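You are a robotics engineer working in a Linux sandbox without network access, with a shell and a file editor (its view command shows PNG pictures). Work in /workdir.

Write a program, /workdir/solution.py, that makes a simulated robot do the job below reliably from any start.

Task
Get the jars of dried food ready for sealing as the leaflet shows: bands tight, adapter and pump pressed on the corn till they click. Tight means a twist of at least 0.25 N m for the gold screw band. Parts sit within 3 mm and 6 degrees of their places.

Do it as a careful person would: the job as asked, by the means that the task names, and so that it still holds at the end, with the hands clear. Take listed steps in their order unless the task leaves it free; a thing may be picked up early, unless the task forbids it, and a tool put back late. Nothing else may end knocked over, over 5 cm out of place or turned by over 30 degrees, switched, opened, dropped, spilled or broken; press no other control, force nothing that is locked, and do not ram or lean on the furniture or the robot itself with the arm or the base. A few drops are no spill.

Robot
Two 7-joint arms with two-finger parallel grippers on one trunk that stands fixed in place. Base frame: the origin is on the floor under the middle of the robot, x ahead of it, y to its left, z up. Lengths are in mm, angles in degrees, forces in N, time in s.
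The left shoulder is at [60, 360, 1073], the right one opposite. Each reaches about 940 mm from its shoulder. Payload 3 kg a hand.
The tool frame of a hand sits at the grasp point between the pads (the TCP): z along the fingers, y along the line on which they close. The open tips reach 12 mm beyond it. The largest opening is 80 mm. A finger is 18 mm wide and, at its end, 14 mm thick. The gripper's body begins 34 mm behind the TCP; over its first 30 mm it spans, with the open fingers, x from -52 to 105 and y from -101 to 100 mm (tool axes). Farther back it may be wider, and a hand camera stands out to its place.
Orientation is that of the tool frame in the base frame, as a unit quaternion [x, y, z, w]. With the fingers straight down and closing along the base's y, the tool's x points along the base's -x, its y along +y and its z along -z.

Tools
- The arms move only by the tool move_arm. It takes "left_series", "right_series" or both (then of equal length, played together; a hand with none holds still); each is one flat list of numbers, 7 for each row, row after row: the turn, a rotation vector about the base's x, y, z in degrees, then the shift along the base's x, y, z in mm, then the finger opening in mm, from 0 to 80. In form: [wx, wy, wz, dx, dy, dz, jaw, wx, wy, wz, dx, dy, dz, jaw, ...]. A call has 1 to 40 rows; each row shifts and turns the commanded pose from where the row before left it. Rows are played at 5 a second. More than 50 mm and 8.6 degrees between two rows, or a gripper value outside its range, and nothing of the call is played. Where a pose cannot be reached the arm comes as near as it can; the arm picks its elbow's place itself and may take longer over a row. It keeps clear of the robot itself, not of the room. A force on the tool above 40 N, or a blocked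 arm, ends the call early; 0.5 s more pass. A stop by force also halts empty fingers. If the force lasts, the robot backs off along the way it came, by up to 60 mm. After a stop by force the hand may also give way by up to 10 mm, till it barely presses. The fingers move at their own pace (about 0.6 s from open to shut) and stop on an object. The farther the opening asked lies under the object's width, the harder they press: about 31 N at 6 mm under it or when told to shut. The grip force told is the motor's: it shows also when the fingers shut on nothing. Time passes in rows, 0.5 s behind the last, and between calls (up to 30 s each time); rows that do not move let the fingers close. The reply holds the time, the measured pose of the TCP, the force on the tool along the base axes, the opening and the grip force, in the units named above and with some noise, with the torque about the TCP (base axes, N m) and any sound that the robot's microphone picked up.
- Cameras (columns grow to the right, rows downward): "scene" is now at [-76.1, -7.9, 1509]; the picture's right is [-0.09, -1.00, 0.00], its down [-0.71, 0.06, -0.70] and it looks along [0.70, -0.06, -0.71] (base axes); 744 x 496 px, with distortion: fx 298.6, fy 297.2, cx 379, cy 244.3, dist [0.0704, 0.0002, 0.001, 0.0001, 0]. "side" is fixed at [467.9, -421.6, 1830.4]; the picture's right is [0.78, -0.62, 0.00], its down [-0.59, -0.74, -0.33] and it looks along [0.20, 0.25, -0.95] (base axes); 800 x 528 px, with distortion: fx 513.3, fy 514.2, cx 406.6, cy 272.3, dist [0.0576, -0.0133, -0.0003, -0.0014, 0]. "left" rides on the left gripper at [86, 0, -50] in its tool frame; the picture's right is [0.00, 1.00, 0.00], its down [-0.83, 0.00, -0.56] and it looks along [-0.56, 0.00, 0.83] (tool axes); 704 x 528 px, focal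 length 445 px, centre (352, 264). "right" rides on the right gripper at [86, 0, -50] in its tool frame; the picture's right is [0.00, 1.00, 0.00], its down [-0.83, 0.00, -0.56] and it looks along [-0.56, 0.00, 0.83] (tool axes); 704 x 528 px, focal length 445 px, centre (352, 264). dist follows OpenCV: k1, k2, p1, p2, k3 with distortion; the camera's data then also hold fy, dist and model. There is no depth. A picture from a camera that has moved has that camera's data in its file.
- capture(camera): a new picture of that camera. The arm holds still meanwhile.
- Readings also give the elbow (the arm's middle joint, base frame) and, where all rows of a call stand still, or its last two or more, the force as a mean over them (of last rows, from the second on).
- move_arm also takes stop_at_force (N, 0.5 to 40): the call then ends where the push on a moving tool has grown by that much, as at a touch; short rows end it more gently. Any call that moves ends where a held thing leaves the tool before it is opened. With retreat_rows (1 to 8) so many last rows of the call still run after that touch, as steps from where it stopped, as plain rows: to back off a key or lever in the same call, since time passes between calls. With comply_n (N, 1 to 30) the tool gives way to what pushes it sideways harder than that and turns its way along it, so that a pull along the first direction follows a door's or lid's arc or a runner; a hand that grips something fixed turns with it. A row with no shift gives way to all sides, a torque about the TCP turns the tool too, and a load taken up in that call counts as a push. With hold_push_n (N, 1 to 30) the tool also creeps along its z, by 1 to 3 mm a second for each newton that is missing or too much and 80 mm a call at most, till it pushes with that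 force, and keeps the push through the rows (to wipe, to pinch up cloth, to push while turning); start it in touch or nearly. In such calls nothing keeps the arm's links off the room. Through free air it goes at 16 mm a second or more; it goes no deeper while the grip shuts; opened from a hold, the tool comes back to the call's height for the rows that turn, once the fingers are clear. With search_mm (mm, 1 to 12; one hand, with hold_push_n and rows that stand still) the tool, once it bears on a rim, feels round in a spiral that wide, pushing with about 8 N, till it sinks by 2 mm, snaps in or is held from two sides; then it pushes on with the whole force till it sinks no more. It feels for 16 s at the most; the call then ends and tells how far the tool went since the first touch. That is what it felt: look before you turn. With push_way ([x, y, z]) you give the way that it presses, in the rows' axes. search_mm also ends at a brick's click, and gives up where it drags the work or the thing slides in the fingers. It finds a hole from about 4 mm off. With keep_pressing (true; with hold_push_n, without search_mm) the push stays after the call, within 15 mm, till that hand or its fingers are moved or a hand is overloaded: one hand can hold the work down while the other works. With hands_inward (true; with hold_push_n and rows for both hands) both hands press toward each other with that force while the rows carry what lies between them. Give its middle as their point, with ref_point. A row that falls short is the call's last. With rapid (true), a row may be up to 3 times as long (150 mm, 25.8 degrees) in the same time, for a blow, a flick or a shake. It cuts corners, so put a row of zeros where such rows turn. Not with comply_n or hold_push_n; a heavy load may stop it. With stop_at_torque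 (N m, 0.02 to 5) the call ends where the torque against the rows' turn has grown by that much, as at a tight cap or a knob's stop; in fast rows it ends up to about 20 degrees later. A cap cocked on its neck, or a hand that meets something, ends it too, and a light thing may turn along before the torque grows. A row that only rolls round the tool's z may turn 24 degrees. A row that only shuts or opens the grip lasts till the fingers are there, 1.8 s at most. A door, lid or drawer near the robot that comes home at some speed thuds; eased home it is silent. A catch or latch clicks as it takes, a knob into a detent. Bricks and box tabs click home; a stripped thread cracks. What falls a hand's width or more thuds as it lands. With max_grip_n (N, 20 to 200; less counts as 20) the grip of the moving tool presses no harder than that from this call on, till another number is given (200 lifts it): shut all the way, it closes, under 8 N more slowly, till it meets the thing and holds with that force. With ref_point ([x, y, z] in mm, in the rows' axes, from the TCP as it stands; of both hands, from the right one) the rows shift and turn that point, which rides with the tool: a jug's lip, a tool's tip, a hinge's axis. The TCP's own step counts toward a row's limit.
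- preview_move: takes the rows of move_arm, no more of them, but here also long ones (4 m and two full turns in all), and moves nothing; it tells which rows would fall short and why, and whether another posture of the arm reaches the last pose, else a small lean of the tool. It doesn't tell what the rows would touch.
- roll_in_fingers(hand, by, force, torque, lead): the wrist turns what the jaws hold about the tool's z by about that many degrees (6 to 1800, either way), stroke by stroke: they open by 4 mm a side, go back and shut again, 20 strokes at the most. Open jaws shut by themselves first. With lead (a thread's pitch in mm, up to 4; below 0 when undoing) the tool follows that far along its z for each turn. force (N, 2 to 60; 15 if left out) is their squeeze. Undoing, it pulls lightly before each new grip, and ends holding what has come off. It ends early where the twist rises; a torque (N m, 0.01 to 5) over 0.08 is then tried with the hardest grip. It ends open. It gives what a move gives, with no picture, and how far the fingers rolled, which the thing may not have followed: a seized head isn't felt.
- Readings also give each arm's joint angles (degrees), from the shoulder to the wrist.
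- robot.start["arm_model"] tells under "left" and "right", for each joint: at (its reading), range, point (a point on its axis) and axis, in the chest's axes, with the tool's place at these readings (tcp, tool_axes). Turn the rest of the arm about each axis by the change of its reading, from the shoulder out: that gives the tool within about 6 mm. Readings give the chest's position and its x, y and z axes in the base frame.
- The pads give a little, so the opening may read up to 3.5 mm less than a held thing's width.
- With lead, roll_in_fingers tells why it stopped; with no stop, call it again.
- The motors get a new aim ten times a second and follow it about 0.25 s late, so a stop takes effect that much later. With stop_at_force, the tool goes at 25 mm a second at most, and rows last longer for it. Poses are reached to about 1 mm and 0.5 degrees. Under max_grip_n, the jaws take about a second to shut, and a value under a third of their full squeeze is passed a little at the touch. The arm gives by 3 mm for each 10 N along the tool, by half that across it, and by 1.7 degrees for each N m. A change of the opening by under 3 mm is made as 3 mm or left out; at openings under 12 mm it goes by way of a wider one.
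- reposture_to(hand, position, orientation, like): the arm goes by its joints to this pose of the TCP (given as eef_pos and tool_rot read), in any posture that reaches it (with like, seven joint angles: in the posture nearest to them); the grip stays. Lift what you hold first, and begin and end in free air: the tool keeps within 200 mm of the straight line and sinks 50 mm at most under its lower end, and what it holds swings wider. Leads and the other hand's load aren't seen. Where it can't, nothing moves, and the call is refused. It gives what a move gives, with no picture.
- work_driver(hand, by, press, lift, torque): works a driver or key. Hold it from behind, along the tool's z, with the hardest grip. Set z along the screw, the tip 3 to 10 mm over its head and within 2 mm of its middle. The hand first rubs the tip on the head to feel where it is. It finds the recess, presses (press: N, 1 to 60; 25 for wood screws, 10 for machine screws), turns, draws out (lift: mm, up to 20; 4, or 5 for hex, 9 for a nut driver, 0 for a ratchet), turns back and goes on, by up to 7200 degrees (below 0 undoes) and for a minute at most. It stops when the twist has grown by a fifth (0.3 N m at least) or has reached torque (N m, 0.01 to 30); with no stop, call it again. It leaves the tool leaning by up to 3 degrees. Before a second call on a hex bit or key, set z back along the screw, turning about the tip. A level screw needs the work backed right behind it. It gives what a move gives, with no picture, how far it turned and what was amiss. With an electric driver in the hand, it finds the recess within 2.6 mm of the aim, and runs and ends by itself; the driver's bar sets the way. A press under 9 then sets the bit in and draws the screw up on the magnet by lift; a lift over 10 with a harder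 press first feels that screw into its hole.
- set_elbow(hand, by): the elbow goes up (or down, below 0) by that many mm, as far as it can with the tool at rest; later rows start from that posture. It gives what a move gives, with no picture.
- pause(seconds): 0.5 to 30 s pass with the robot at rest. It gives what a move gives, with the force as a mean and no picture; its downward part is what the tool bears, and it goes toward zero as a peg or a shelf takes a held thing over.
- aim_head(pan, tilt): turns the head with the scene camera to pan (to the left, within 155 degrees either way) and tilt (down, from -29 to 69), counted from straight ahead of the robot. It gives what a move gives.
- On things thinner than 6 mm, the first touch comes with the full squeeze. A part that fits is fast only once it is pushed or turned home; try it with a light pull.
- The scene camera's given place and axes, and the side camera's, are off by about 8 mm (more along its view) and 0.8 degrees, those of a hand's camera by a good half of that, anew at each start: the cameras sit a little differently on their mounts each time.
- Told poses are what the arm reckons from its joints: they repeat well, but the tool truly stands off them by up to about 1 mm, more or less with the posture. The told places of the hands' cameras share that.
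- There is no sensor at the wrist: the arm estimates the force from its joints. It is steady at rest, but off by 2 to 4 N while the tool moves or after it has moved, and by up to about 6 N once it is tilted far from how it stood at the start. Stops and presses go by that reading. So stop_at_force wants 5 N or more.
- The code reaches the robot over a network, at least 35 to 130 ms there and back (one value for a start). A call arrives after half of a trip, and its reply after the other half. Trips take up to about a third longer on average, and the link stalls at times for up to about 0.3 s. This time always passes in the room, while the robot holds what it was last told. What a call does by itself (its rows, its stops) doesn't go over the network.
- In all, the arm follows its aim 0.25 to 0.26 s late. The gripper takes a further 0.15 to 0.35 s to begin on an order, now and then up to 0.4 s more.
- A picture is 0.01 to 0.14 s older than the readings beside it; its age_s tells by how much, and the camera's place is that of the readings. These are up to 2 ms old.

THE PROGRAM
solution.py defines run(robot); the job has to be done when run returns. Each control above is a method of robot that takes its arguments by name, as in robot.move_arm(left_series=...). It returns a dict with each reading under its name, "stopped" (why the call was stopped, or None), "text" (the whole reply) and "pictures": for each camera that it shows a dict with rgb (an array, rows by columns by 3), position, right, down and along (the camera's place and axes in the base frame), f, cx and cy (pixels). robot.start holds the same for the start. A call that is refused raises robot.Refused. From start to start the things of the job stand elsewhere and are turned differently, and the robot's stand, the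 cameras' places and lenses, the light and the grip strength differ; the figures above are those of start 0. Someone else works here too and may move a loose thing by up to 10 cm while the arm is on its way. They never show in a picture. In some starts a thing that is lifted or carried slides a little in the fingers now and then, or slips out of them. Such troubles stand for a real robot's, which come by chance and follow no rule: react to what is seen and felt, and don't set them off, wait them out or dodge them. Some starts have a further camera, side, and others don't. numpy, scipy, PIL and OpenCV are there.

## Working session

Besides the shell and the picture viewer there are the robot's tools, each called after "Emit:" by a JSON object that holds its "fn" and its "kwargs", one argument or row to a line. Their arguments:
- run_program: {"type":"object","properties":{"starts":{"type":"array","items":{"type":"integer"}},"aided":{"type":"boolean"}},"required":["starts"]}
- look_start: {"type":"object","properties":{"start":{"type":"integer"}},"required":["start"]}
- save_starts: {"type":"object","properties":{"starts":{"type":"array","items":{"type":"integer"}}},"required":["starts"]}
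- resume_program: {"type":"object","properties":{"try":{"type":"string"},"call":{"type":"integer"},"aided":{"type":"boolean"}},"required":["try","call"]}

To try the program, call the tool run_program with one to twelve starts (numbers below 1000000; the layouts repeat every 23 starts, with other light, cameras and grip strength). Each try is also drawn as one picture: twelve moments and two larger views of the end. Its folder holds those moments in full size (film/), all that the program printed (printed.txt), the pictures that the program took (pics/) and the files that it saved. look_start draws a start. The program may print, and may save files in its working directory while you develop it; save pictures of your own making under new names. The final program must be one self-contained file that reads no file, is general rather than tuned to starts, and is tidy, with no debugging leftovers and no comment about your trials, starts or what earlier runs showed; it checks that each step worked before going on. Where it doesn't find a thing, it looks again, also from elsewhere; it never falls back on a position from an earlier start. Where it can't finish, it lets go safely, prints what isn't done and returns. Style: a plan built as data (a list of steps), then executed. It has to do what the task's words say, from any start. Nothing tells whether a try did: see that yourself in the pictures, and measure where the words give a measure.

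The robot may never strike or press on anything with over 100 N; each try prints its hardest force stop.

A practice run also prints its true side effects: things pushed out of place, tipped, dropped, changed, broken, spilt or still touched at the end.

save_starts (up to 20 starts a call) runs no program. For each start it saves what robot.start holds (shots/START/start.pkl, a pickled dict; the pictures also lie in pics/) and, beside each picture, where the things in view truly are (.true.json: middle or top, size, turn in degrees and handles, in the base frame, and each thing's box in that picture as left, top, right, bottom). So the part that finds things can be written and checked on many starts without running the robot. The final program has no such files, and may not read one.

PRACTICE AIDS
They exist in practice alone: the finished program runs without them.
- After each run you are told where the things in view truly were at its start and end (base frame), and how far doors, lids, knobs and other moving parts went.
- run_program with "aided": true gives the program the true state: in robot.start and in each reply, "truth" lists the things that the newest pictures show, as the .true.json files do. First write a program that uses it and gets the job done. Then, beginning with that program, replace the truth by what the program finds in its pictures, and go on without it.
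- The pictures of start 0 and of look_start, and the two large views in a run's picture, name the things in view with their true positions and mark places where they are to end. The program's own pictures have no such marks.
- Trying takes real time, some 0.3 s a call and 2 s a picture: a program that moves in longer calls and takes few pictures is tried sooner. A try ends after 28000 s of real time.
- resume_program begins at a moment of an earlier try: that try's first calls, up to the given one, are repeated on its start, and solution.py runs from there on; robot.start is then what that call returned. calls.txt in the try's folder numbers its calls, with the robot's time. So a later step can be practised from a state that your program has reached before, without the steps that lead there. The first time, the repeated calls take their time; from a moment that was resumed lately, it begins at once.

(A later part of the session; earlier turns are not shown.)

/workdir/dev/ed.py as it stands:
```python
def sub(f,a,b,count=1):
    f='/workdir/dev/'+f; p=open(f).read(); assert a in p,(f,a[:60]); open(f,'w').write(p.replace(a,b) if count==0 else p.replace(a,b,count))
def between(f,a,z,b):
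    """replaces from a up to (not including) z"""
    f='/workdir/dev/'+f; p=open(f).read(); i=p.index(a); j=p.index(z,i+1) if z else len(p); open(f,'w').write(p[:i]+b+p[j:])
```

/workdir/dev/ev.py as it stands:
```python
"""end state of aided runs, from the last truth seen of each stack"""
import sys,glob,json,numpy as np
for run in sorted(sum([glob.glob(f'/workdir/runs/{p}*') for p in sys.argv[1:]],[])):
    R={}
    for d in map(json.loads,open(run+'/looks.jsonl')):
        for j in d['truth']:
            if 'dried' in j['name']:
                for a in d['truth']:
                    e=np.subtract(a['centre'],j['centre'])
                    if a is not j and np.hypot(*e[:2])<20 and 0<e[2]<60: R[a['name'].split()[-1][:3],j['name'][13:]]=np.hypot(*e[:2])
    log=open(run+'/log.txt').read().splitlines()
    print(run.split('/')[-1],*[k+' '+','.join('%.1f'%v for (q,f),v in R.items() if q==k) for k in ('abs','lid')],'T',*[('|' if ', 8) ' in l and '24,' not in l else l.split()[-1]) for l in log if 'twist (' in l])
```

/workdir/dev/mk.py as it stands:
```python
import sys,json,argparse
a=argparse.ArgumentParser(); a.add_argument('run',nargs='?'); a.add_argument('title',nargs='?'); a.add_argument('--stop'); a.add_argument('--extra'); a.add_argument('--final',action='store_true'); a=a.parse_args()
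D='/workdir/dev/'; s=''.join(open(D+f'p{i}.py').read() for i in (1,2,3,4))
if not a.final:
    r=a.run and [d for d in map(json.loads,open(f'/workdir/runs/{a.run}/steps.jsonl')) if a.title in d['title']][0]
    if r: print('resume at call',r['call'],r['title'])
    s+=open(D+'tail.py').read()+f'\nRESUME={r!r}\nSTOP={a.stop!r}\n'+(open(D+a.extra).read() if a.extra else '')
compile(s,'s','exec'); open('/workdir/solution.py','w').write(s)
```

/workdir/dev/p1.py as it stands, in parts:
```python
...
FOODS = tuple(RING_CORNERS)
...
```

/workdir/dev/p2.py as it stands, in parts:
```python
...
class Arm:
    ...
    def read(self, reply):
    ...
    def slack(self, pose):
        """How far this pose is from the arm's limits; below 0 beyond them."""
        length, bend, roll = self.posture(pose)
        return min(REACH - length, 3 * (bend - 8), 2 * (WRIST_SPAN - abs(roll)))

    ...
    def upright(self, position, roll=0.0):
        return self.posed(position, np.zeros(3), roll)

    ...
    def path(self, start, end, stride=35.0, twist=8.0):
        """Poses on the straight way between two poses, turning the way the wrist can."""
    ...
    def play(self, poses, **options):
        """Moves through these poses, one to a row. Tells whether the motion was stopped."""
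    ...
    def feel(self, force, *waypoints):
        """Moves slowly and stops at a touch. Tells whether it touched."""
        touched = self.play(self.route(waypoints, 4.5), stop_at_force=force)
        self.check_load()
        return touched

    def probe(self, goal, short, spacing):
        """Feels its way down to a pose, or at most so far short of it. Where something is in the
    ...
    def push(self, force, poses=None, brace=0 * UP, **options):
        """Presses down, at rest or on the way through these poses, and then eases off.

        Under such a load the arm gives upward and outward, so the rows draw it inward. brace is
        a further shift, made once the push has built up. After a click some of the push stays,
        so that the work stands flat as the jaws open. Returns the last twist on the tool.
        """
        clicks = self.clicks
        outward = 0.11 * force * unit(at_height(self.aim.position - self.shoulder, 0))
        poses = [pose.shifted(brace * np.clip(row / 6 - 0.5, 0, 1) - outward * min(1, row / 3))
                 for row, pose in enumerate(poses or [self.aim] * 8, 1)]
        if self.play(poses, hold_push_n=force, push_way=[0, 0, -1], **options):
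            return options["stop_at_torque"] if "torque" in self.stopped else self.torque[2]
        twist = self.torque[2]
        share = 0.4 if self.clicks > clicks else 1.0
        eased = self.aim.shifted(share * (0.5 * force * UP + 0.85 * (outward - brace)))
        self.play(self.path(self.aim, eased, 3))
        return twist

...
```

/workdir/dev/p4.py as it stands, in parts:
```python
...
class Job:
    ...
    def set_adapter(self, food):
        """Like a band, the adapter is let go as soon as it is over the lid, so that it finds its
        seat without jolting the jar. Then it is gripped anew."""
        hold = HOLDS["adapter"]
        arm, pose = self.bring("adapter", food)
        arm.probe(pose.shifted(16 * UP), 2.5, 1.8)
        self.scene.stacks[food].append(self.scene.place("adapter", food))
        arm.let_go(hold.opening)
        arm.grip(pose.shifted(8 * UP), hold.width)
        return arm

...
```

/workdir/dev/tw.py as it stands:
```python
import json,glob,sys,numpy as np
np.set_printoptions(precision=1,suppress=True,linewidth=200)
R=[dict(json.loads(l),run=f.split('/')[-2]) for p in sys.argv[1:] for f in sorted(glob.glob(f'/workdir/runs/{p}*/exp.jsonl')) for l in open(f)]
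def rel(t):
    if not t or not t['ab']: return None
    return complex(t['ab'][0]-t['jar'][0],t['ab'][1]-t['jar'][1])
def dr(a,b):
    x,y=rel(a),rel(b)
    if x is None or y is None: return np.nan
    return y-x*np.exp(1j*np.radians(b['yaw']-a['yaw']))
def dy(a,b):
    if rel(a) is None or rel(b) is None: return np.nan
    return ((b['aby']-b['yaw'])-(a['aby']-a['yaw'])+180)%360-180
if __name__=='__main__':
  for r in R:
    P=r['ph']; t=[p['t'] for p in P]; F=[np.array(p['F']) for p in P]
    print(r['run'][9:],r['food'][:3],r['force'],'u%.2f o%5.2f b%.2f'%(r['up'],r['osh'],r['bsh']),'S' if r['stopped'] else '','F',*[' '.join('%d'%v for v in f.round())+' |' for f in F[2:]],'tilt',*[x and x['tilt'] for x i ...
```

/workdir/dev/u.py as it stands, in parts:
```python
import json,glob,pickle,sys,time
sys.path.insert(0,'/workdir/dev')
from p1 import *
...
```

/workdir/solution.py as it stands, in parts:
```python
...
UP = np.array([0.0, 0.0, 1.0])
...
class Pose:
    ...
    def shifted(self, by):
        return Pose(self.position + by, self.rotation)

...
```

```bash
cd /workdir/dev; python - <<'EOF'
import sys; sys.argv=['','076']; sys.path.insert(0,'/workdir/dev')
from tw import *
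import collections
G=collections.defaultdict(list)
for r in R:
    t=[p['t'] for p in r['ph']]; d=dr(t[0],t[1])
    G[r['mode']].append(abs(d))
    if abs(d)>2: print(r['run'],r['mode'],np.round(d,1),np.array(r['d'][:2]),np.array(r['tilt'][:2]),np.subtract(t[1]['jar'],t[0]['jar']),t[0]['jar'][2],'z %.1f'%r['ph'][0]['p'][2])
for k,v in sorted(G.items()): v=np.array(v); print(k,len(v),'rms %.2f'%np.sqrt(np.nanmean(v**2)),np.sort(v)[::-1][:8])
EOF
```

```text
076_start131 2 (2-1j) [1.1 0. ] [-0.  -0.2] [0. 0. 0.] 808.0 z 910.5
076_start131 0 (-2+1j) [-0.5  1.4] [-0.1 -0.3] [0. 0. 0.] 808.0 z 905.7
076_start131 0 (1+4j) [-0.2  1. ] [ 0.2 -0.6] [1. 1. 0.] 808.0 z 905.4
076_start21 1 (2+1j) [0.4 0.1] [0.8 0.5] [0. 0. 0.] 808.0 z 908.9
076_start21 2 (-3-2j) [-1.  -0.7] [-0.1  0.3] [0. 0. 0.] 808.0 z 911.5
076_start49 0 (-2+1j) [-0.8  0.6] [-0.   0.6] [0. 1. 0.] 808.0 z 905.9
076_start49 2 (1+2j) [-1.1  0.8] [ 0.2 -0.3] [-1.  0.  0.] 808.0 z 911.8
0 54 rms 1.17 [4.1 2.2 2.2 2.  1.5 1.4 1.4 1.4]
1 51 rms 0.95 [2.2 2.  1.4 1.4 1.4 1.4 1.4 1.4]
2 51 rms 1.06 [3.6 2.2 2.2 2.  1.4 1.4 1.4 1.4]
```

```bash
cd /workdir/dev; cat > /tmp/e2.py <<'EOF'
import sys; sys.path.insert(0,'/workdir/dev')
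from ed import *
sub('p2.py','''        share = 0.4 if self.clicks > clicks else 1.0
        eased = self.aim.shifted(share * (0.5 * force * UP + 0.85 * (outward - brace)))
        self.play(self.path(self.aim, eased, 3))
''','''        give = 0.5 * force * UP + 0.85 * (outward - brace)
        for share in (0.4, 0.6):
            self.play(self.path(self.aim, self.aim.shifted(share * give), 3))
            if self.clicks > clicks:
                break
''')
sub('p4.py','''        """Like a band, the adapter is let go as soon as it is over the lid, so that it finds its
        seat without jolting the jar. Then it is gripped anew."""''','''        """The adapter is let go just over the lid, so that it finds its seat by itself: held, it
        would jolt the jar and shift the absorber. Then it is gripped anew."""''')
sub('p4.py','''        arm.probe(pose.shifted(16 * UP), 2.5, 1.8)
''','''        arm.feel(6, pose.shifted(hold.entry * UP))
''')
EOF
python /tmp/e2.py; cd ..; python dev/mk.py; grep -n "def set_adapter" -A14 dev/p4.py
```

```text
508:    def set_adapter(self, food):
509-        """The adapter is let go just over the lid, so that it finds its seat by itself: held, it
510-        would jolt the jar and shift the absorber. Then it is gripped anew."""
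511-        hold = HOLDS["adapter"]
512-        arm, pose = self.bring("adapter", food)
513-        arm.feel(6, pose.shifted(hold.entry * UP))
514-        self.scene.stacks[food].append(self.scene.place("adapter", food))
515-        arm.let_go(hold.opening)
516-        arm.grip(pose.shifted(8 * UP), hold.width)
517-        return arm
518-
519-    def set_pump(self, food):
520-        arm, pose = self.bring("pump", food)
521-        arm.probe(pose.shifted(3 * UP), 3, 1.8)
522-        self.scene.stacks[food].append(self.scene.place("pump", food))
```

Emit:
{"fn": "run_program", "kwargs": {
  "starts": [125,127,131,20,32,49,54,13,35,46],
  "aided": true
}}

```text
start 125: the program ran to its end; ended at 911 s after 450 calls; force stops 0; side effects: none; picture: runs/077_start125/film.png
truly, at the start (base frame, mm): jar holder middle [765.0, -158.0, 758.0], turned -89.0 degrees; jar of dried corn middle [643.0, 39.0, 793.0], turned -88.0 degrees; oxygen absorber middle [594.0, 263.0, 752.0], turned -60.0 degrees; gold jar lid middle [634.0, -361.0, 758.0], turned -93.0 degrees; jar of dried peas middle [639.0, 139.0, 793.0], turned -88.0 degrees; oxygen absorber middle [694.0, 247.0, 752.0], turned -88.0 degrees; gold jar lid middle [629.0, -461.0, 758.0], turned -93.0 degrees; jar of dried carrots middle [747.0, 44.0, 793.0], turned -88.0 degrees; oxygen absorber middle [781.0, 276.0, 752.0], turned -103.0 degrees; gold jar lid middle [738.0, -366.0, 758.0], turned -93.0 degrees; jar of dried beets middle [743.0, 144.0, 793.0], turned -88.0 degrees; oxygen absorber middle [869.0, 187.0, 752.0], turned -59.0 degrees; gold jar lid middle [733.0, -466.0, 758.0], turned -93.0 degrees; gold screw band middle [624.0, -560.0, 753.0], turned -93.0 degrees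; gold screw band middle [728.0, -566.0, 753.0], turned -93.0 degrees; gold screw band middle [832.0, -571.0, 753.0], turned -93.0 degrees
truly, at the end (base frame, mm): jar holder middle [647.0, -142.0, 758.0], turned -90.0 degrees; jar of dried corn middle [594.0, -201.0, 808.0], turned -77.0 degrees; oxygen absorber middle [707.0, -200.0, 835.0], turned 154.0 degrees; gold jar lid middle [707.0, -199.0, 857.0], turned -121.0 degrees; jar of dried peas middle [592.0, -86.0, 808.0], turned 178.0 degrees; gold jar lid middle [594.0, -201.0, 857.0], turned -72.0 degrees; jar of dried carrots middle [707.0, -85.0, 808.0], turned 168.0 degrees; oxygen absorber middle [593.0, -201.0, 835.0], turned -142.0 degrees; gold jar lid middle [708.0, -85.0, 857.0], turned -173.0 degrees; jar of dried beets middle [707.0, -199.0, 808.0], turned 97.0 degrees; oxygen absorber middle [707.0, -85.0, 835.0], turned 178.0 degrees; gold jar lid middle [592.0, -87.0, 857.0], turned -139.0 degrees; gold screw band middle [707.0, -85.0, 852.0], turned -33.0 degrees; gold screw band middle [592.0, -86.0, 852.0], turned -72.0 degrees; gold screw band middle [707.0, -199.0, 852.0], turned 56.0 degrees; teal jar adapter middle [593.0, -201.0, 866.0], turned 60.0 degrees
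screw a band on the beets: the band is not to be seen where it was
The jars are ready for sealing.

start 127: the program ran to its end; ended at 882 s after 433 calls; force stops 0; side effects: none; picture: runs/077_start127/film.png
truly, at the start (base frame, mm): jar holder middle [757.0, -74.0, 758.0], turned -177.0 degrees; jar of dried corn middle [592.0, 140.0, 793.0], turned -91.0 degrees; oxygen absorber middle [568.0, 320.0, 752.0], turned -123.0 degrees; gold jar lid middle [593.0, -268.0, 758.0], turned -91.0 degrees; jar of dried peas middle [593.0, 240.0, 793.0], turned -91.0 degrees; oxygen absorber middle [654.0, 344.0, 752.0], turned -91.0 degrees; gold jar lid middle [590.0, -368.0, 758.0], turned -91.0 degrees; jar of dried carrots middle [696.0, 138.0, 793.0], turned -91.0 degrees; oxygen absorber middle [716.0, 359.0, 752.0], turned -13.0 degrees; gold jar lid middle [697.0, -271.0, 758.0], turned -91.0 degrees; jar of dried beets middle [697.0, 238.0, 793.0], turned -91.0 degrees; oxygen absorber middle [784.0, 254.0, 752.0], turned -96.0 degrees; gold jar lid middle [694.0, -371.0, 758.0], turned -91.0 degrees; gold screw band middle [588.0, -468.0, 753.0], turned -91.0 degrees; gold screw band middle [692.0, -471.0, 753.0], turned -91.0 degrees; gold screw band middle [809.0, -395.0, 753.0], turned -20.0 degrees
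truly, at the end (base frame, mm): jar holder middle [707.0, -63.0, 758.0], turned -178.0 degrees; jar of dried corn middle [647.0, -11.0, 808.0], turned -110.0 degrees; oxygen absorber middle [647.0, -10.0, 835.0], turned -163.0 degrees; gold jar lid middle [652.0, -125.0, 857.0], turned -115.0 degrees; jar of dried peas middle [763.0, -8.0, 808.0], turned 154.0 degrees; oxygen absorber middle [766.0, -121.0, 835.0], turned 146.0 degrees; gold jar lid middle [647.0, -11.0, 857.0], turned -71.0 degrees; jar of dried carrots middle [766.0, -121.0, 808.0], turned -75.0 degrees; oxygen absorber middle [652.0, -125.0, 835.0], turned -77.0 degrees; gold jar lid middle [766.0, -121.0, 857.0], turned 175.0 degrees; jar of dried beets middle [652.0, -125.0, 808.0], turned 176.0 degrees; oxygen absorber middle [763.0, -6.0, 835.0], turned -111.0 degrees; gold jar lid middle [762.0, -8.0, 857.0], turned -29.0 degrees; gold screw band middle [652.0, -125.0, 852.0], turned -31.0 degrees; gold screw band middle [763.0, -8.0, 852.0], turned 47.0 degrees; gold screw band middle [766.0, -121.0, 852.0], turned 122.0 degrees
The jars are ready for sealing.

start 131: the program ran to its end; ended at 820 s after 408 calls; force stops 0; side effects: none; picture: runs/077_start131/film.png
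truly, at the start (base frame, mm): jar holder middle [775.0, -177.0, 758.0], turned -95.0 degrees; jar of dried corn middle [654.0, 38.0, 793.0], turned -86.0 degrees; oxygen absorber middle [622.0, 210.0, 752.0], turned -28.0 degrees; gold jar lid middle [641.0, -375.0, 758.0], turned -90.0 degrees; jar of dried peas middle [647.0, 138.0, 793.0], turned -86.0 degrees; oxygen absorber middle [664.0, 271.0, 752.0], turned -173.0 degrees; gold jar lid middle [641.0, -475.0, 758.0], turned -90.0 degrees; jar of dried carrots middle [757.0, 45.0, 793.0], turned -86.0 degrees; oxygen absorber middle [768.0, 251.0, 752.0], turned -86.0 degrees; gold jar lid middle [745.0, -375.0, 758.0], turned -90.0 degrees; jar of dried beets middle [754.0, 174.0, 793.0], turned 180.0 degrees; oxygen absorber middle [864.0, 259.0, 752.0], turned 154.0 degrees; gold jar lid middle [745.0, -475.0, 758.0], turned -90.0 degrees; gold screw band middle [641.0, -575.0, 753.0], turned -90.0 degrees; gold screw band middle [745.0, -575.0, 753.0], turned -90.0 degrees; gold screw band middle [835.0, -523.0, 753.0], turned -170.0 degrees
truly, at the end (base frame, mm): jar holder middle [643.0, -150.0, 758.0], turned -95.0 degrees; jar of dried corn middle [585.0, -202.0, 808.0], turned -75.0 degrees; oxygen absorber middle [586.0, -203.0, 835.0], turned -78.0 degrees; gold jar lid middle [699.0, -211.0, 857.0], turned -121.0 degrees; jar of dried peas middle [595.0, -88.0, 808.0], turned -83.0 degrees; oxygen absorber middle [708.0, -98.0, 835.0], turned -155.0 degrees; gold jar lid middle [585.0, -202.0, 857.0], turned -81.0 degrees; jar of dried carrots middle [708.0, -98.0, 808.0], turned 171.0 degrees; oxygen absorber middle [594.0, -88.0, 835.0], turned -84.0 degrees; gold jar lid middle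 [708.0, -98.0, 857.0], turned 176.0 degrees; jar of dried beets middle [698.0, -211.0, 808.0], turned 19.0 degrees; oxygen absorber middle [699.0, -211.0, 835.0], turned 42.0 degrees; gold jar lid middle [594.0, -88.0, 857.0], turned -106.0 degrees; gold screw band middle [698.0, -211.0, 852.0], turned -40.0 degrees; gold screw band middle [595.0, -88.0, 852.0], turned -52.0 degrees; gold screw band middle [708.0, -98.0, 852.0], turned -99.0 degrees
The jars are ready for sealing.

start 20: the program ran to its end; ended at 1155 s after 523 calls; force stops 0; side effects: none; picture: runs/077_start20/film.png
truly, at the start (base frame, mm): jar holder middle [712.0, -120.0, 758.0], turned -7.0 degrees; jar of dried corn middle [535.0, 71.0, 793.0], turned -109.0 degrees; oxygen absorber middle [530.0, 290.0, 752.0], turned -90.0 degrees; gold jar lid middle [541.0, -325.0, 758.0], turned -90.0 degrees; jar of dried peas middle [533.0, 200.0, 793.0], turned -46.0 degrees; oxygen absorber middle [588.0, 311.0, 752.0], turned 167.0 degrees; gold jar lid middle [541.0, -425.0, 758.0], turned -90.0 degrees; jar of dried carrots middle [645.0, 85.0, 793.0], turned -90.0 degrees; oxygen absorber middle [722.0, 218.0, 752.0], turned 169.0 degrees; gold jar lid middle [645.0, -325.0, 758.0], turned -90.0 degrees; jar of dried beets middle [645.0, 185.0, 793.0], turned -90.0 degrees; oxygen absorber middle [742.0, 301.0, 752.0], turned -116.0 degrees; gold jar lid middle [645.0, -425.0, 758.0], turned -90.0 degrees; gold screw band middle [541.0, -525.0, 753.0], turned -90.0 degrees; gold screw band middle [645.0, -525.0, 753.0], turned -90.0 degrees; gold screw band middle [746.0, -451.0, 753.0], turned -139.0 degrees
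truly, at the end (base frame, mm): jar holder middle [673.0, -118.0, 758.0], turned -7.0 degrees; jar of dried corn middle [724.0, -180.0, 808.0], turned -79.0 degrees; oxygen absorber middle [624.0, -53.0, 835.0], turned -106.0 degrees; gold jar lid middle [737.0, -66.0, 857.0], turned -120.0 degrees; jar of dried peas middle [610.0, -166.0, 808.0], turned -120.0 degrees; oxygen absorber middle [737.0, -66.0, 835.0], turned -177.0 degrees; gold jar lid middle [724.0, -179.0, 857.0], turned -79.0 degrees; jar of dried carrots middle [624.0, -52.0, 808.0], turned -126.0 degrees; oxygen absorber middle [611.0, -165.0, 835.0], turned 155.0 degrees; gold jar lid middle [624.0, -53.0, 857.0], turned 167.0 degrees; jar of dried beets middle [737.0, -66.0, 808.0], turned 151.0 degrees; oxygen absorber middle [723.0, -179.0, 835.0], turned 124.0 degrees; gold jar lid middle [610.0, -166.0, 857.0], turned -113.0 degrees; gold screw band middle [737.0, -66.0, 852.0], turned -41.0 degrees; gold screw band middle [624.0, -52.0, 852.0], turned -53.0 degrees; gold screw band middle [610.0, -166.0, 852.0], turned -79.0 degrees
stand the corn in the holder: the jaws shut to 0 mm instead of 65 mm
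press the pump into the adapter: the left arm fell short
The jars are ready for sealing.

start 32: the program ran to its end; ended at 1116 s after 522 calls; force stops 0; side effects: none; picture: runs/077_start32/film.png
truly, at the start (base frame, mm): jar holder middle [729.0, 35.0, 758.0], turned -100.0 degrees; jar of dried corn middle [604.0, 238.0, 793.0], turned -89.0 degrees; oxygen absorber middle [596.0, 462.0, 752.0], turned 77.0 degrees; gold jar lid middle [574.0, -177.0, 758.0], turned -88.0 degrees; jar of dried peas middle [614.0, 339.0, 793.0], turned -98.0 degrees; oxygen absorber middle [665.0, 428.0, 752.0], turned 136.0 degrees; gold jar lid middle [577.0, -277.0, 758.0], turned -88.0 degrees; jar of dried carrots middle [708.0, 240.0, 793.0], turned -89.0 degrees; oxygen absorber middle [737.0, 475.0, 752.0], turned 97.0 degrees; gold jar lid middle [678.0, -173.0, 758.0], turned -88.0 degrees; jar of dried beets middle [705.0, 340.0, 793.0], turned -89.0 degrees; oxygen absorber middle [829.0, 431.0, 752.0], turned 153.0 degrees; gold jar lid middle [681.0, -273.0, 758.0], turned -88.0 degrees; gold screw band middle [581.0, -377.0, 753.0], turned -88.0 degrees; gold screw band middle [685.0, -373.0, 753.0], turned -88.0 degrees; gold screw band middle [783.0, -310.0, 753.0], turned -46.0 degrees
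truly, at the end (base frame, mm): jar holder middle [695.0, 26.0, 758.0], turned -99.0 degrees; jar of dried corn middle [633.0, -22.0, 808.0], turned -129.0 degrees; oxygen absorber middle [633.0, -22.0, 835.0], turned 118.0 degrees; gold jar lid middle [764.0, 75.0, 857.0], turned -98.0 degrees; jar of dried peas middle [651.0, 92.0, 808.0], turned 152.0 degrees; oxygen absorber middle [651.0, 93.0, 835.0], turned 45.0 degrees; gold jar lid middle [633.0, -22.0, 857.0], turned -89.0 degrees; jar of dried carrots middle [764.0, 75.0, 808.0], turned -89.0 degrees; oxygen absorber middle [764.0, 74.0, 835.0], turned 137.0 degrees; gold jar lid middle [746.0, -39.0, 857.0], turned -168.0 degrees; jar of dried beets middle [747.0, -39.0, 808.0], turned 172.0 degrees; oxygen absorber middle [746.0, -39.0, 835.0], turned 113.0 degrees; gold jar lid middle [652.0, 92.0, 857.0], turned -168.0 degrees; gold screw band middle [581.0, -377.0, 753.0], turned -88.0 degrees; gold screw band middle [764.0, 75.0, 856.0], turned 53.0 degrees; gold screw band middle [651.0, 92.0, 852.0], turned -32.0 degrees
screw a band on the carrots: the fingers met something on their way in
screw a band on the carrots: the fingers met something on their way in
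screw a band on the carrots: the fingers met something on their way in
screw a band on the carrots: the fingers met something on their way in
screw a band on the carrots: the fingers met something on their way in
screw a band on the carrots: the fingers met something on their way in
screw a band on the carrots: the fingers met something on their way in
screw a band on the carrots: the fingers met something on their way in
Not done: screw a band on the carrots; screw a band on the beets; press the adapter on the corn; press the pump into the adapter

start 49: the program ran to its end; ended at 893 s after 449 calls; force stops 0; side effects: none; picture: runs/077_start49/film.png
truly, at the start (base frame, mm): jar holder middle [709.0, -174.0, 758.0], turned -84.0 degrees; jar of dried corn middle [591.0, 35.0, 793.0], turned -90.0 degrees; oxygen absorber middle [510.0, 120.0, 748.0], turned -62.0 degrees; gold jar lid middle [592.0, -371.0, 758.0], turned -92.0 degrees; jar of dried peas middle [591.0, 135.0, 793.0], turned -90.0 degrees; oxygen absorber middle [579.0, 224.0, 752.0], turned -93.0 degrees; gold jar lid middle [589.0, -471.0, 758.0], turned -92.0 degrees; jar of dried carrots middle [695.0, 35.0, 793.0], turned -90.0 degrees; oxygen absorber middle [720.0, 240.0, 752.0], turned -90.0 degrees; gold jar lid middle [696.0, -374.0, 758.0], turned -92.0 degrees; jar of dried beets middle [695.0, 135.0, 793.0], turned -90.0 degrees; oxygen absorber middle [820.0, 221.0, 752.0], turned 59.0 degrees; gold jar lid middle [693.0, -474.0, 758.0], turned -92.0 degrees; gold screw band middle [586.0, -571.0, 753.0], turned -92.0 degrees; gold screw band middle [690.0, -574.0, 753.0], turned -92.0 degrees; gold screw band middle [803.0, -533.0, 753.0], turned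 -167.0 degrees
truly, at the end (base frame, mm): jar holder middle [630.0, -163.0, 758.0], turned -85.0 degrees; jar of dried corn middle [580.0, -226.0, 808.0], turned 79.0 degrees; oxygen absorber middle [694.0, -214.0, 835.0], turned 56.0 degrees; gold jar lid middle [695.0, -214.0, 857.0], turned -113.0 degrees; jar of dried peas middle [571.0, -112.0, 808.0], turned -154.0 degrees; gold jar lid middle [580.0, -227.0, 857.0], turned -72.0 degrees; jar of dried carrots middle [686.0, -101.0, 808.0], turned -180.0 degrees; oxygen absorber middle [571.0, -112.0, 835.0], turned -153.0 degrees; gold jar lid middle [686.0, -101.0, 857.0], turned 178.0 degrees; jar of dried beets middle [695.0, -214.0, 808.0], turned 88.0 degrees; oxygen absorber middle [686.0, -102.0, 835.0], turned 9.0 degrees; gold jar lid middle [571.0, -112.0, 857.0], turned -116.0 degrees; gold screw band middle [695.0, -214.0, 852.0], turned -28.0 degrees; gold screw band middle [686.0, -101.0, 852.0], turned -36.0 degrees; gold screw band middle [571.0, -112.0, 852.0], turned -56.0 degrees; teal jar adapter middle [580.0, -226.0, 866.0], turned -81.0 degrees
lay an absorber on the corn: the jaws shut to 0 mm instead of 34 mm
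The jars are ready for sealing.

start 54: the program ran to its end; ended at 976 s after 478 calls; force stops 0; side effects: none; picture: runs/077_start54/film.png
truly, at the start (base frame, mm): jar holder middle [693.0, -29.0, 758.0], turned -92.0 degrees; jar of dried corn middle [541.0, 185.0, 793.0], turned -90.0 degrees; oxygen absorber middle [526.0, 411.0, 752.0], turned -61.0 degrees; gold jar lid middle [521.0, -227.0, 758.0], turned -89.0 degrees; jar of dried peas middle [541.0, 285.0, 793.0], turned -90.0 degrees; oxygen absorber middle [617.0, 404.0, 752.0], turned -12.0 degrees; gold jar lid middle [522.0, -327.0, 758.0], turned -89.0 degrees; jar of dried carrots middle [645.0, 185.0, 793.0], turned -90.0 degrees; oxygen absorber middle [676.0, 370.0, 752.0], turned 167.0 degrees; gold jar lid middle [625.0, -226.0, 758.0], turned -89.0 degrees; jar of dried beets middle [645.0, 285.0, 793.0], turned -90.0 degrees; oxygen absorber middle [771.0, 380.0, 752.0], turned -63.0 degrees; gold jar lid middle [626.0, -326.0, 758.0], turned -89.0 degrees; gold screw band middle [523.0, -427.0, 753.0], turned -89.0 degrees; gold screw band middle [627.0, -426.0, 753.0], turned -89.0 degrees; gold screw band middle [715.0, -387.0, 753.0], turned -83.0 degrees
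truly, at the end (base frame, mm): jar holder middle [679.0, -28.0, 758.0], turned -92.0 degrees; jar of dried corn middle [623.0, -82.0, 808.0], turned -160.0 degrees; oxygen absorber middle [737.0, -88.0, 835.0], turned -51.0 degrees; gold jar lid middle [736.0, -87.0, 857.0], turned -148.0 degrees; jar of dried peas middle [628.0, 33.0, 808.0], turned -133.0 degrees; oxygen absorber middle [623.0, -83.0, 835.0], turned 28.0 degrees; gold jar lid middle [623.0, -82.0, 857.0], turned -79.0 degrees; jar of dried carrots middle [742.0, 26.0, 808.0], turned 124.0 degrees; oxygen absorber middle [628.0, 33.0, 835.0], turned 143.0 degrees; gold jar lid middle [743.0, 26.0, 857.0], turned -142.0 degrees; jar of dried beets middle [736.0, -87.0, 808.0], turned 61.0 degrees; oxygen absorber middle [742.0, 26.0, 835.0], turned -175.0 degrees; gold jar lid middle [628.0, 33.0, 857.0], turned -110.0 degrees; gold screw band middle [736.0, -87.0, 852.0], turned -74.0 degrees; gold screw band middle [742.0, 26.0, 852.0], turned 18.0 degrees; gold screw band middle [628.0, 33.0, 852.0], turned -12.0 degrees
The jars are ready for sealing.

start 13: the program ran to its end; ended at 797 s after 418 calls; force stops 0; side effects: none; picture: runs/077_start13/film.png
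truly, at the start (base frame, mm): jar holder middle [817.0, -123.0, 758.0], turned -90.0 degrees; jar of dried corn middle [641.0, 85.0, 793.0], turned -90.0 degrees; oxygen absorber middle [605.0, 307.0, 752.0], turned -130.0 degrees; gold jar lid middle [636.0, -309.0, 758.0], turned -92.0 degrees; jar of dried peas middle [641.0, 185.0, 793.0], turned -90.0 degrees; oxygen absorber middle [703.0, 263.0, 752.0], turned -11.0 degrees; gold jar lid middle [632.0, -409.0, 758.0], turned -92.0 degrees; jar of dried carrots middle [745.0, 85.0, 793.0], turned -90.0 degrees; oxygen absorber middle [771.0, 263.0, 752.0], turned 20.0 degrees; gold jar lid middle [740.0, -313.0, 758.0], turned -92.0 degrees; jar of dried beets middle [745.0, 185.0, 793.0], turned -90.0 degrees; oxygen absorber middle [858.0, 220.0, 752.0], turned -162.0 degrees; gold jar lid middle [736.0, -413.0, 758.0], turned -92.0 degrees; gold screw band middle [628.0, -509.0, 753.0], turned -92.0 degrees; gold screw band middle [727.0, -502.0, 753.0], turned 74.0 degrees; gold screw band middle [836.0, -517.0, 753.0], turned -92.0 degrees
truly, at the end (base frame, mm): jar holder middle [687.0, -97.0, 758.0], turned -91.0 degrees; jar of dried corn middle [632.0, -154.0, 808.0], turned -169.0 degrees; gold jar lid middle [746.0, -156.0, 857.0], turned -115.0 degrees; jar of dried peas middle [634.0, -38.0, 808.0], turned -146.0 degrees; oxygen absorber middle [632.0, -154.0, 835.0], turned 10.0 degrees; gold jar lid middle [632.0, -154.0, 857.0], turned -72.0 degrees; jar of dried carrots middle [749.0, -42.0, 808.0], turned 162.0 degrees; oxygen absorber middle [634.0, -38.0, 835.0], turned -26.0 degrees; gold jar lid middle [749.0, -42.0, 857.0], turned -151.0 degrees; jar of dried beets middle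 [746.0, -155.0, 808.0], turned 87.0 degrees; oxygen absorber middle [749.0, -42.0, 835.0], turned 161.0 degrees; gold jar lid middle [634.0, -38.0, 857.0], turned -119.0 degrees; gold screw band middle [749.0, -42.0, 852.0], turned 45.0 degrees; gold screw band middle [634.0, -38.0, 852.0], turned 132.0 degrees; gold screw band middle [746.0, -155.0, 852.0], turned -29.0 degrees; teal jar adapter middle [631.0, -154.0, 866.0], turned 104.0 degrees
The jars are ready for sealing.

start 35: the program ran to its end; ended at 1039 s after 526 calls; force stops 0; side effects: none; picture: runs/077_start35/film.png
truly, at the start (base frame, mm): jar holder middle [757.0, -74.0, 758.0], turned -177.0 degrees; jar of dried corn middle [592.0, 140.0, 793.0], turned -91.0 degrees; oxygen absorber middle [568.0, 320.0, 752.0], turned -123.0 degrees; gold jar lid middle [593.0, -268.0, 758.0], turned -91.0 degrees; jar of dried peas middle [593.0, 240.0, 793.0], turned -91.0 degrees; oxygen absorber middle [654.0, 344.0, 752.0], turned -91.0 degrees; gold jar lid middle [590.0, -368.0, 758.0], turned -91.0 degrees; jar of dried carrots middle [696.0, 138.0, 793.0], turned -91.0 degrees; oxygen absorber middle [716.0, 359.0, 752.0], turned -13.0 degrees; gold jar lid middle [697.0, -271.0, 758.0], turned -91.0 degrees; jar of dried beets middle [697.0, 238.0, 793.0], turned -91.0 degrees; oxygen absorber middle [784.0, 254.0, 752.0], turned -96.0 degrees; gold jar lid middle [694.0, -371.0, 758.0], turned -91.0 degrees; gold screw band middle [588.0, -468.0, 753.0], turned -91.0 degrees; gold screw band middle [692.0, -471.0, 753.0], turned -91.0 degrees; gold screw band middle [809.0, -395.0, 753.0], turned -20.0 degrees
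truly, at the end (base frame, mm): jar holder middle [706.0, -63.0, 758.0], turned -176.0 degrees; jar of dried corn middle [644.0, -13.0, 808.0], turned -110.0 degrees; oxygen absorber middle [645.0, -13.0, 835.0], turned -163.0 degrees; gold jar lid middle [653.0, -126.0, 857.0], turned -113.0 degrees; jar of dried peas middle [759.0, -5.0, 808.0], turned 153.0 degrees; oxygen absorber middle [767.0, -119.0, 835.0], turned 115.0 degrees; gold jar lid middle [644.0, -13.0, 857.0], turned -72.0 degrees; jar of dried carrots middle [767.0, -118.0, 808.0], turned -95.0 degrees; oxygen absorber middle [653.0, -126.0, 835.0], turned -71.0 degrees; gold jar lid middle [767.0, -118.0, 857.0], turned 154.0 degrees; jar of dried beets middle [653.0, -126.0, 808.0], turned 178.0 degrees; oxygen absorber middle [760.0, -5.0, 835.0], turned -111.0 degrees; gold jar lid middle [759.0, -5.0, 857.0], turned -26.0 degrees; gold screw band middle [653.0, -126.0, 852.0], turned -28.0 degrees; gold screw band middle [759.0, -5.0, 852.0], turned 47.0 degrees; gold screw band middle [767.0, -118.0, 852.0], turned 91.0 degrees
bring the holder within reach: the fingers met something on their way in
The jars are ready for sealing.

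start 46: the program ran to its end; ended at 849 s after 418 calls; force stops 0; side effects: none; picture: runs/077_start46/film.png
truly, at the start (base frame, mm): jar holder middle [724.0, -129.0, 758.0], turned -1.0 degrees; jar of dried corn middle [591.0, 85.0, 793.0], turned -90.0 degrees; oxygen absorber middle [580.0, 290.0, 752.0], turned -90.0 degrees; gold jar lid middle [591.0, -325.0, 758.0], turned -90.0 degrees; jar of dried peas middle [571.0, 185.0, 793.0], turned -165.0 degrees; oxygen absorber middle [668.0, 317.0, 752.0], turned -152.0 degrees; gold jar lid middle [591.0, -425.0, 758.0], turned -90.0 degrees; jar of dried carrots middle [695.0, 85.0, 793.0], turned -90.0 degrees; oxygen absorber middle [770.0, 214.0, 752.0], turned 8.0 degrees; gold jar lid middle [695.0, -325.0, 758.0], turned -90.0 degrees; jar of dried beets middle [695.0, 185.0, 793.0], turned -90.0 degrees; oxygen absorber middle [884.0, 197.0, 748.0], turned -153.0 degrees; gold jar lid middle [695.0, -425.0, 758.0], turned -90.0 degrees; gold screw band middle [591.0, -525.0, 753.0], turned -90.0 degrees; gold screw band middle [695.0, -525.0, 753.0], turned -90.0 degrees; gold screw band middle [801.0, -437.0, 753.0], turned -80.0 degrees
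truly, at the end (base frame, mm): jar holder middle [679.0, -111.0, 758.0], turned -3.0 degrees; jar of dried corn middle [734.0, -169.0, 808.0], turned -80.0 degrees; oxygen absorber middle [734.0, -169.0, 835.0], turned 100.0 degrees; gold jar lid middle [740.0, -54.0, 857.0], turned -123.0 degrees; jar of dried peas middle [620.0, -163.0, 808.0], turned 101.0 degrees; oxygen absorber middle [626.0, -49.0, 835.0], turned -138.0 degrees; gold jar lid middle [734.0, -168.0, 857.0], turned -79.0 degrees; jar of dried carrots middle [626.0, -48.0, 808.0], turned -126.0 degrees; oxygen absorber middle [620.0, -163.0, 835.0], turned 53.0 degrees; gold jar lid middle [626.0, -48.0, 857.0], turned 173.0 degrees; jar of dried beets middle [740.0, -54.0, 808.0], turned 169.0 degrees; oxygen absorber middle [742.0, -54.0, 835.0], turned 92.0 degrees; gold jar lid middle [621.0, -162.0, 857.0], turned -115.0 degrees; gold screw band middle [740.0, -54.0, 852.0], turned -37.0 degrees; gold screw band middle [620.0, -163.0, 852.0], turned -51.0 degrees; gold screw band middle [626.0, -48.0, 852.0], turned -22.0 degrees
press the pump into the adapter: the left arm fell short
The jars are ready for sealing.
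```

```bash
cd /workdir; python dev/ev.py 077; grep -n "== screw a band on the carrots" -A32 runs/077_start32/log.txt | cut -c1-190; for s in 20 46; do echo; grep "left arm fell short" -B9 runs/077_start$s/log.txt | cut -c1-170; done
```

```text
077_start125 abs 0.0,1.0,0.0,1.0 lid 1.0,0.0,1.0,0.0 T | 0.30 0.57 | 0.44 | 0.41
077_start127 abs 2.0,1.0,0.0,0.0 lid 1.0,0.0,0.0,0.0 T | 0.49 | 0.40 | 0.64
077_start13 abs 0.0,0.0,0.0,0.0 lid 0.0,0.0,0.0,1.0 T | 0.52 | 0.47 | 0.41
077_start131 abs 1.0,1.4,0.0,1.0 lid 1.0,0.0,0.0,1.0 T | 0.59 | 0.46 | 0.41
077_start20 abs 1.4,1.4,1.0,0.0 lid 0.0,1.0,1.0,0.0 T | 0.79 | 0.52 | 0.51
077_start32 abs 1.0,0.0,1.0,1.0 lid 1.0,0.0,0.0,1.0 T | 0.35 0.35 0.55
077_start35 abs 1.0,1.0,1.0,0.0 lid 0.0,0.0,0.0,0.0 T | 0.39 | 0.33 0.36 | 0.63
077_start46 abs 0.0,0.0,1.0,2.0 lid 1.4,1.0,0.0,0.0 T | 0.52 | 0.60 | 0.53
077_start49 abs 0.0,1.0,1.0,1.0 lid 0.0,1.0,0.0,0.0 T | 0.38 | 0.46 | 0.48
077_start54 abs 0.0,1.0,0.0,1.4 lid 0.0,0.0,1.0,0.0 T | 0.50 | 0.34 0.58 | 0.27 0.38
459:== screw a band on the carrots (call 324)
460-   grasp 53 ('right', array([ 683.3, -370.5,  752.9]), 'lean 10 roll 26')
461- #325 612s r move17 [ 688.1 -359.6  825.7] F [0 1 0] Tz -0.06 w 80.1 j3 -2 ey -346 
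462- #326 LOOK right
463-   sight band [ 683.9 -372.   751.5] tilt 0.7@-15 e0.89 c1.00 err [-1.1  1.  -1.5] moved [ 0.6 -1.5 -1.4]
464- #327 616s r move15 stop_at_force=8 [ 684.3 -371.7  759. ] F [0 0 0] Tz -0.16 w 80.1 j3 -2 ey -349 
465- #328 618s r move2 max_grip_n=200 [ 684.2 -371.2  759. ] F [0 0 0] Tz -0.16 w 71.0 j3 -2 ey -349 
466- #329 618s r move2 max_grip_n=200 [ 684.2 -371.2  759. ] F [0 0 0] Tz -0.16 w 71.0 j3 -2 ey -349 
467- #330 624s r move27 [746.5  64.5 935.5] F [-1  0  0] Tz -0.20 w 71.0 j3 29 ey -244 
468- #331 LOOK right
469-   load [ 0.8 -1.   5.5] pitch 10.9 band [747.6  66.3 929.8] tilt 0.8@3 e0.86 c0.57 err [-1.4  0.3  0.8]
470-   sight lid [761.8  74.5 857.2] tilt 0.0@-66 e0.90 c0.83 err [-2.2  0.5  0.2] moved [-2.8  0.2 -0. ]
471-   sight lid [761.8  74.5 857.2] tilt 0.0@-66 e0.90 c0.83 err [-2.2  0.5  0.2] moved [-2.8  0.2 -0. ]
472- #332 626s r move4 [760.4  73.4 878.7] F [ 0 -1  1] Tz -0.23 w 71.0 j3 27 ey -227 
473- #333 628s r move3 stop_at_force=6 [760.4  73.3 873. ] F [0 0 2] Tz -0.26 w 71.0 j3 27 ey -228 row 3 (right): TOUCH as was asked; the command
474- #334 628s r move2 [759.6  72.1 875.3] F [-1 -1  1] Tz -0.31 w 71.0 j3 26 ey -229 
475- #335 630s r move2 stop_at_force=6 [760.   72.7 872.9] F [-1 -2  0] Tz -0.24 w 71.0 j3 26 ey -229 row 2 (right): TOUCH as was asked; the command
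476- #336 631s r move2 [760.   71.6 874.8] F [ 0 -1  1] Tz -0.34 w 71.0 j3 27 ey -229 
477- #337 632s r move2 stop_at_force=6 [760.4  71.8 872.7] F [ 0 -2  1] Tz -0.25 w 71.0 j3 27 ey -230 row 2 (right): TOUCH as was asked; the command
478- #338 633s r move2 [759.9  73.1 874. ] F [ 0 -1  0] Tz -0.23 w 71.0 j3 26 ey -228 
479- #339 634s r move2 stop_at_force=6 [760.   73.1 867.6] F [ 0 -1  0] Tz -0.15 w 70.7 j3 26 ey -227 
480- #340 LOOK right
481-   load [ 0.5 -0.3  6.2] pitch 5.6 band [761.3  74.2 861.1] tilt 5.1@-149 e0.82 c0.08 err [-1.7  0.2  0.1]
482- #341 636s r move2 stop_at_force=8 [761.4  73.1 867.1] F [ 0 -1  0] Tz -0.10 w 70.7 j3 26 ey -200 
483- #342 LOOK right
484-   load [ 0.8 -0.6  5.5] pitch 5.5 band [762.2  74.2 861.2] tilt 0.1@69 e0.85 c0.08 err [-1.8  0.2  0.2]
485- #343 637s r move2 [761.5  73.4 867.5] F [ 0 -1  0] Tz -0.13 w 80.1 j3 26 ey -200 
486- #344 639s r move4 [756.5  70.8 932.3] F [-1 -1 -1] Tz -0.10 w 80.1 j3 27 ey -209 
487- #345 LOOK right
488-   band band [762.5  75.  856.3] tilt 0.0@62 e0.83 c0.09 err [-1.5  0.   0.3]
489- #346 640s r move1 [757.3  71.3 930.4] F [0 0 0] Tz -0.07 w 80.1 j3 25 ey -194 
490- #347 641s r move17 stop_at_force=8 [756.3  71.3 929.6] F [ 0 -1 -1] Tz -0.13 w 80.1 j3 17 ey -193 
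491-   !! TROUBLE the fingers met something on their way in

 #475 1032s l move2 [ 723.1 -179.5  980.4] F [-1  0  1] Tz 0.04 w 39.4 j3 19 ey 216 
 #476 1033s l move3 stop_at_force=6 [ 723.9 -179.3  967.6] F [ 0 -1  1] Tz 0.04 w 39.4 j3 20 ey 214 
 #477 1036s l move8 hold_push_n=20 [ 723.7 -177.9  965.5] F [-2 -3 19] Tz 0.07 w 39.4 j3 21 ey 216 
 #478 1037s l move2 [ 724.1 -178.4  965.6] F [-2 -1 15] Tz 0.11 w 39.4 j3 20 ey 215 
 #479 1038s l move3 [ 724.  -178.7  966. ] F [ 0 -2  6] Tz 0.15 w 39.4 j3 20 ey 215 
 #480 1040s l move8 hold_push_n=25 [ 723.  -177.6  964.8] F [-1 -3 23] Tz 0.18 w 39.4 j3 21 ey 217  heard: snap
 #481 1041s l move2 [ 723.2 -178.1  964.8] F [-2 -1 18] Tz 0.16 w 39.4 j3 21 ey 217 
 #482 1043s l move2 [ 723.2 -178.   964.8] F [-1 -2  1] Tz 0.14 w 50.7 j3 21 ey 217 
 #483 1045s l move4 [ 712.6 -134.   998.5] F [ 1 -1  0] Tz -0.01 w 50.7 j3 23 ey 250 
   !! TROUBLE the left arm fell short

 #384 766s l move2 [ 732.7 -168.   983.5] F [ 0 -2 -1] Tz 0.09 w 39.6 j3 35 ey 247 
 #385 767s l move3 stop_at_force=6 [ 733.1 -167.6  972.5] F [ 0 -2  1] Tz 0.22 w 39.6 j3 35 ey 246 
 #386 769s l move8 hold_push_n=20 [ 732.3 -165.4  969.2] F [ 1 -2 18] Tz 0.21 w 39.4 j3 35 ey 249 
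 #387 770s l move2 [ 732.7 -165.9  969.6] F [ 1 -2 12] Tz -0.02 w 39.4 j3 35 ey 248 
 #388 772s l move3 [ 732.9 -166.2  970.1] F [ 1 -2  5] Tz -0.03 w 39.4 j3 35 ey 246 
 #389 774s l move8 hold_push_n=25 [ 732.6 -164.3  968.8] F [ 1 -1 24] Tz 0.06 w 39.4 j3 36 ey 249  heard: snap
 #390 775s l move2 [ 732.8 -164.8  968.9] F [ 0  0 17] Tz 0.15 w 39.4 j3 36 ey 249 
 #391 777s l move2 [ 733.4 -164.9  968.4] F [ 0 -2  0] Tz -0.02 w 50.4 j3 36 ey 249 
 #392 778s l move4 [ 722.6 -121.3 1003.4] F [-1 -2  0] Tz 0.03 w 50.4 j3 39 ey 285 
   !! TROUBLE the left arm fell short
```

```bash
cd /workdir; for r in 077_start32 073_start32 074_start32 075_start32; do grep -h "   pull\|   tray\|holder_under\|   cal" runs/$r/log.txt | head -7 | cut -c1-120; echo; done; grep -h "   pull" runs/0[4-7]*/log.txt | wc -l; python - <<'EOF'
import json,glob,sys,numpy as np
src=''.join(open(f'/workdir/dev/p{i}.py').read() for i in (1,2,3))
exec(src)
class A(Arm):
    def __init__(s,name):
        s.side=1 if name=='left' else -1; s.shoulder=np.array([60.,360*s.side,1073.])
L,Rr=A('left'),A('right'); out=[]
for f in sorted(glob.glob('/workdir/runs/0[4-7]*/steps.jsonl')):
    S=[json.loads(l) for l in open(f)]; s=[d for d in S if 'stand the corn' in d['title']]
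    if not s or 'stacks' not in s[0]['state']: continue
    st=s[0]['state']['stacks']; v=[]
    for food in FOODS:
        p=np.array([*st[food][0][1][:2],921.]); v.append((Rr.slack(Rr.upright(p)),L.slack(L.upright(p)),food))
    out.append((round(min(v)[0]),round(min(v)[1]),min(v)[2],f.split('/')[-2]))
print(len(out)); print(sorted(out)[:16])
EOF
```

```text
   cal [1.97, 0.64, -0.1, 0.23, -0.35, 0.01] [729.8  34.8 759. ] 350.8 22 0.36
   cal [-3.92, 0.14, -7.52, 0.18, 0.08, 0.03] [732.2  34.6 759. ] 350.4 20 0.25
   tray [706.  340.6 751. ] 1 0.79
   tray [ 678.  -271.4  751. ] 2 0.82
   pull [-34.   -8.5   0. ]
   holder_under [695.6  25.7 759. ] -8.7 4
   holder_under [696.2  26.8 759. ] -8.5 4

   cal [3.15, 0.81, -0.19, 0.18, -0.02, -0.11] [729.7  34.6 759. ] 350.6 22 0.31
   cal [-3.85, 0.1, -7.38, 0.19, 0.08, 0.03] [732.2  34.5 759. ] 350.4 20 0.24
   tray [706.  340.5 751. ] 1 0.79
   tray [ 678.  -271.5  751. ] 2 0.84
   pull [-23.5  -8.6   0. ]
   holder_under [706.9  26.2 759. ] -8.7 4

   cal [2.7, 0.27, -0.13, 0.3, -0.11, -0.14] [729.9  34.5 759. ] 350.5 22 0.3
   cal [-3.52, 0.56, -7.53, 0.1, 0.18, -0.06] [732.1  34.6 759. ] 350.3 19 0.28
   tray [706.  340.6 751. ] 1 0.79
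   tray [ 678.  -271.4  751. ] 2 0.83
   pull [-90.   0.   0.]
   holder_under [639.5  36.1 759. ] -8.5 4

   cal [1.99, 0.52, -0.24, 0.25, -0.33, 0.04] [729.8  34.7 759. ] 350.8 22 0.33
   cal [-3.77, 0.19, -7.48, 0.17, 0.11, 0.06] [732.2  34.6 759. ] 350.4 20 0.26
   tray [706.  340.6 751. ] 1 0.79
   tray [ 678.  -271.4  751. ] 2 0.82
   pull [-90.   0.   0.]
   holder_under [638.7  34.4 759. ] -8.2 4

121
113
[(-36, 30, 'carrots', '073_start32'), (-35, 32, 'carrots', '049_start32'), (-26, 41, 'carrots', '069_start32'), (-26, 41, 'carrots', '072_start32'), (-26, 41, 'carrots', '077_start32'), (11, -3, 'carrots', '050_start38'), (11, 4, 'carrots', '046_start25'), (11, 4, 'peas', '077_start127'), (11, 7, 'peas', '066_start127'), (11, 35, 'carrots', '048_start29'), (11, 84, 'carrots', '046_start28'), (12, -2, 'carrots', '041_start15'), (12, 4, 'peas', '063_start127'), (12, 6, 'peas', '066_start12'), (12, 8, 'peas', '041_start14'), (12, 38, 'carrots', '043_start8')]
```

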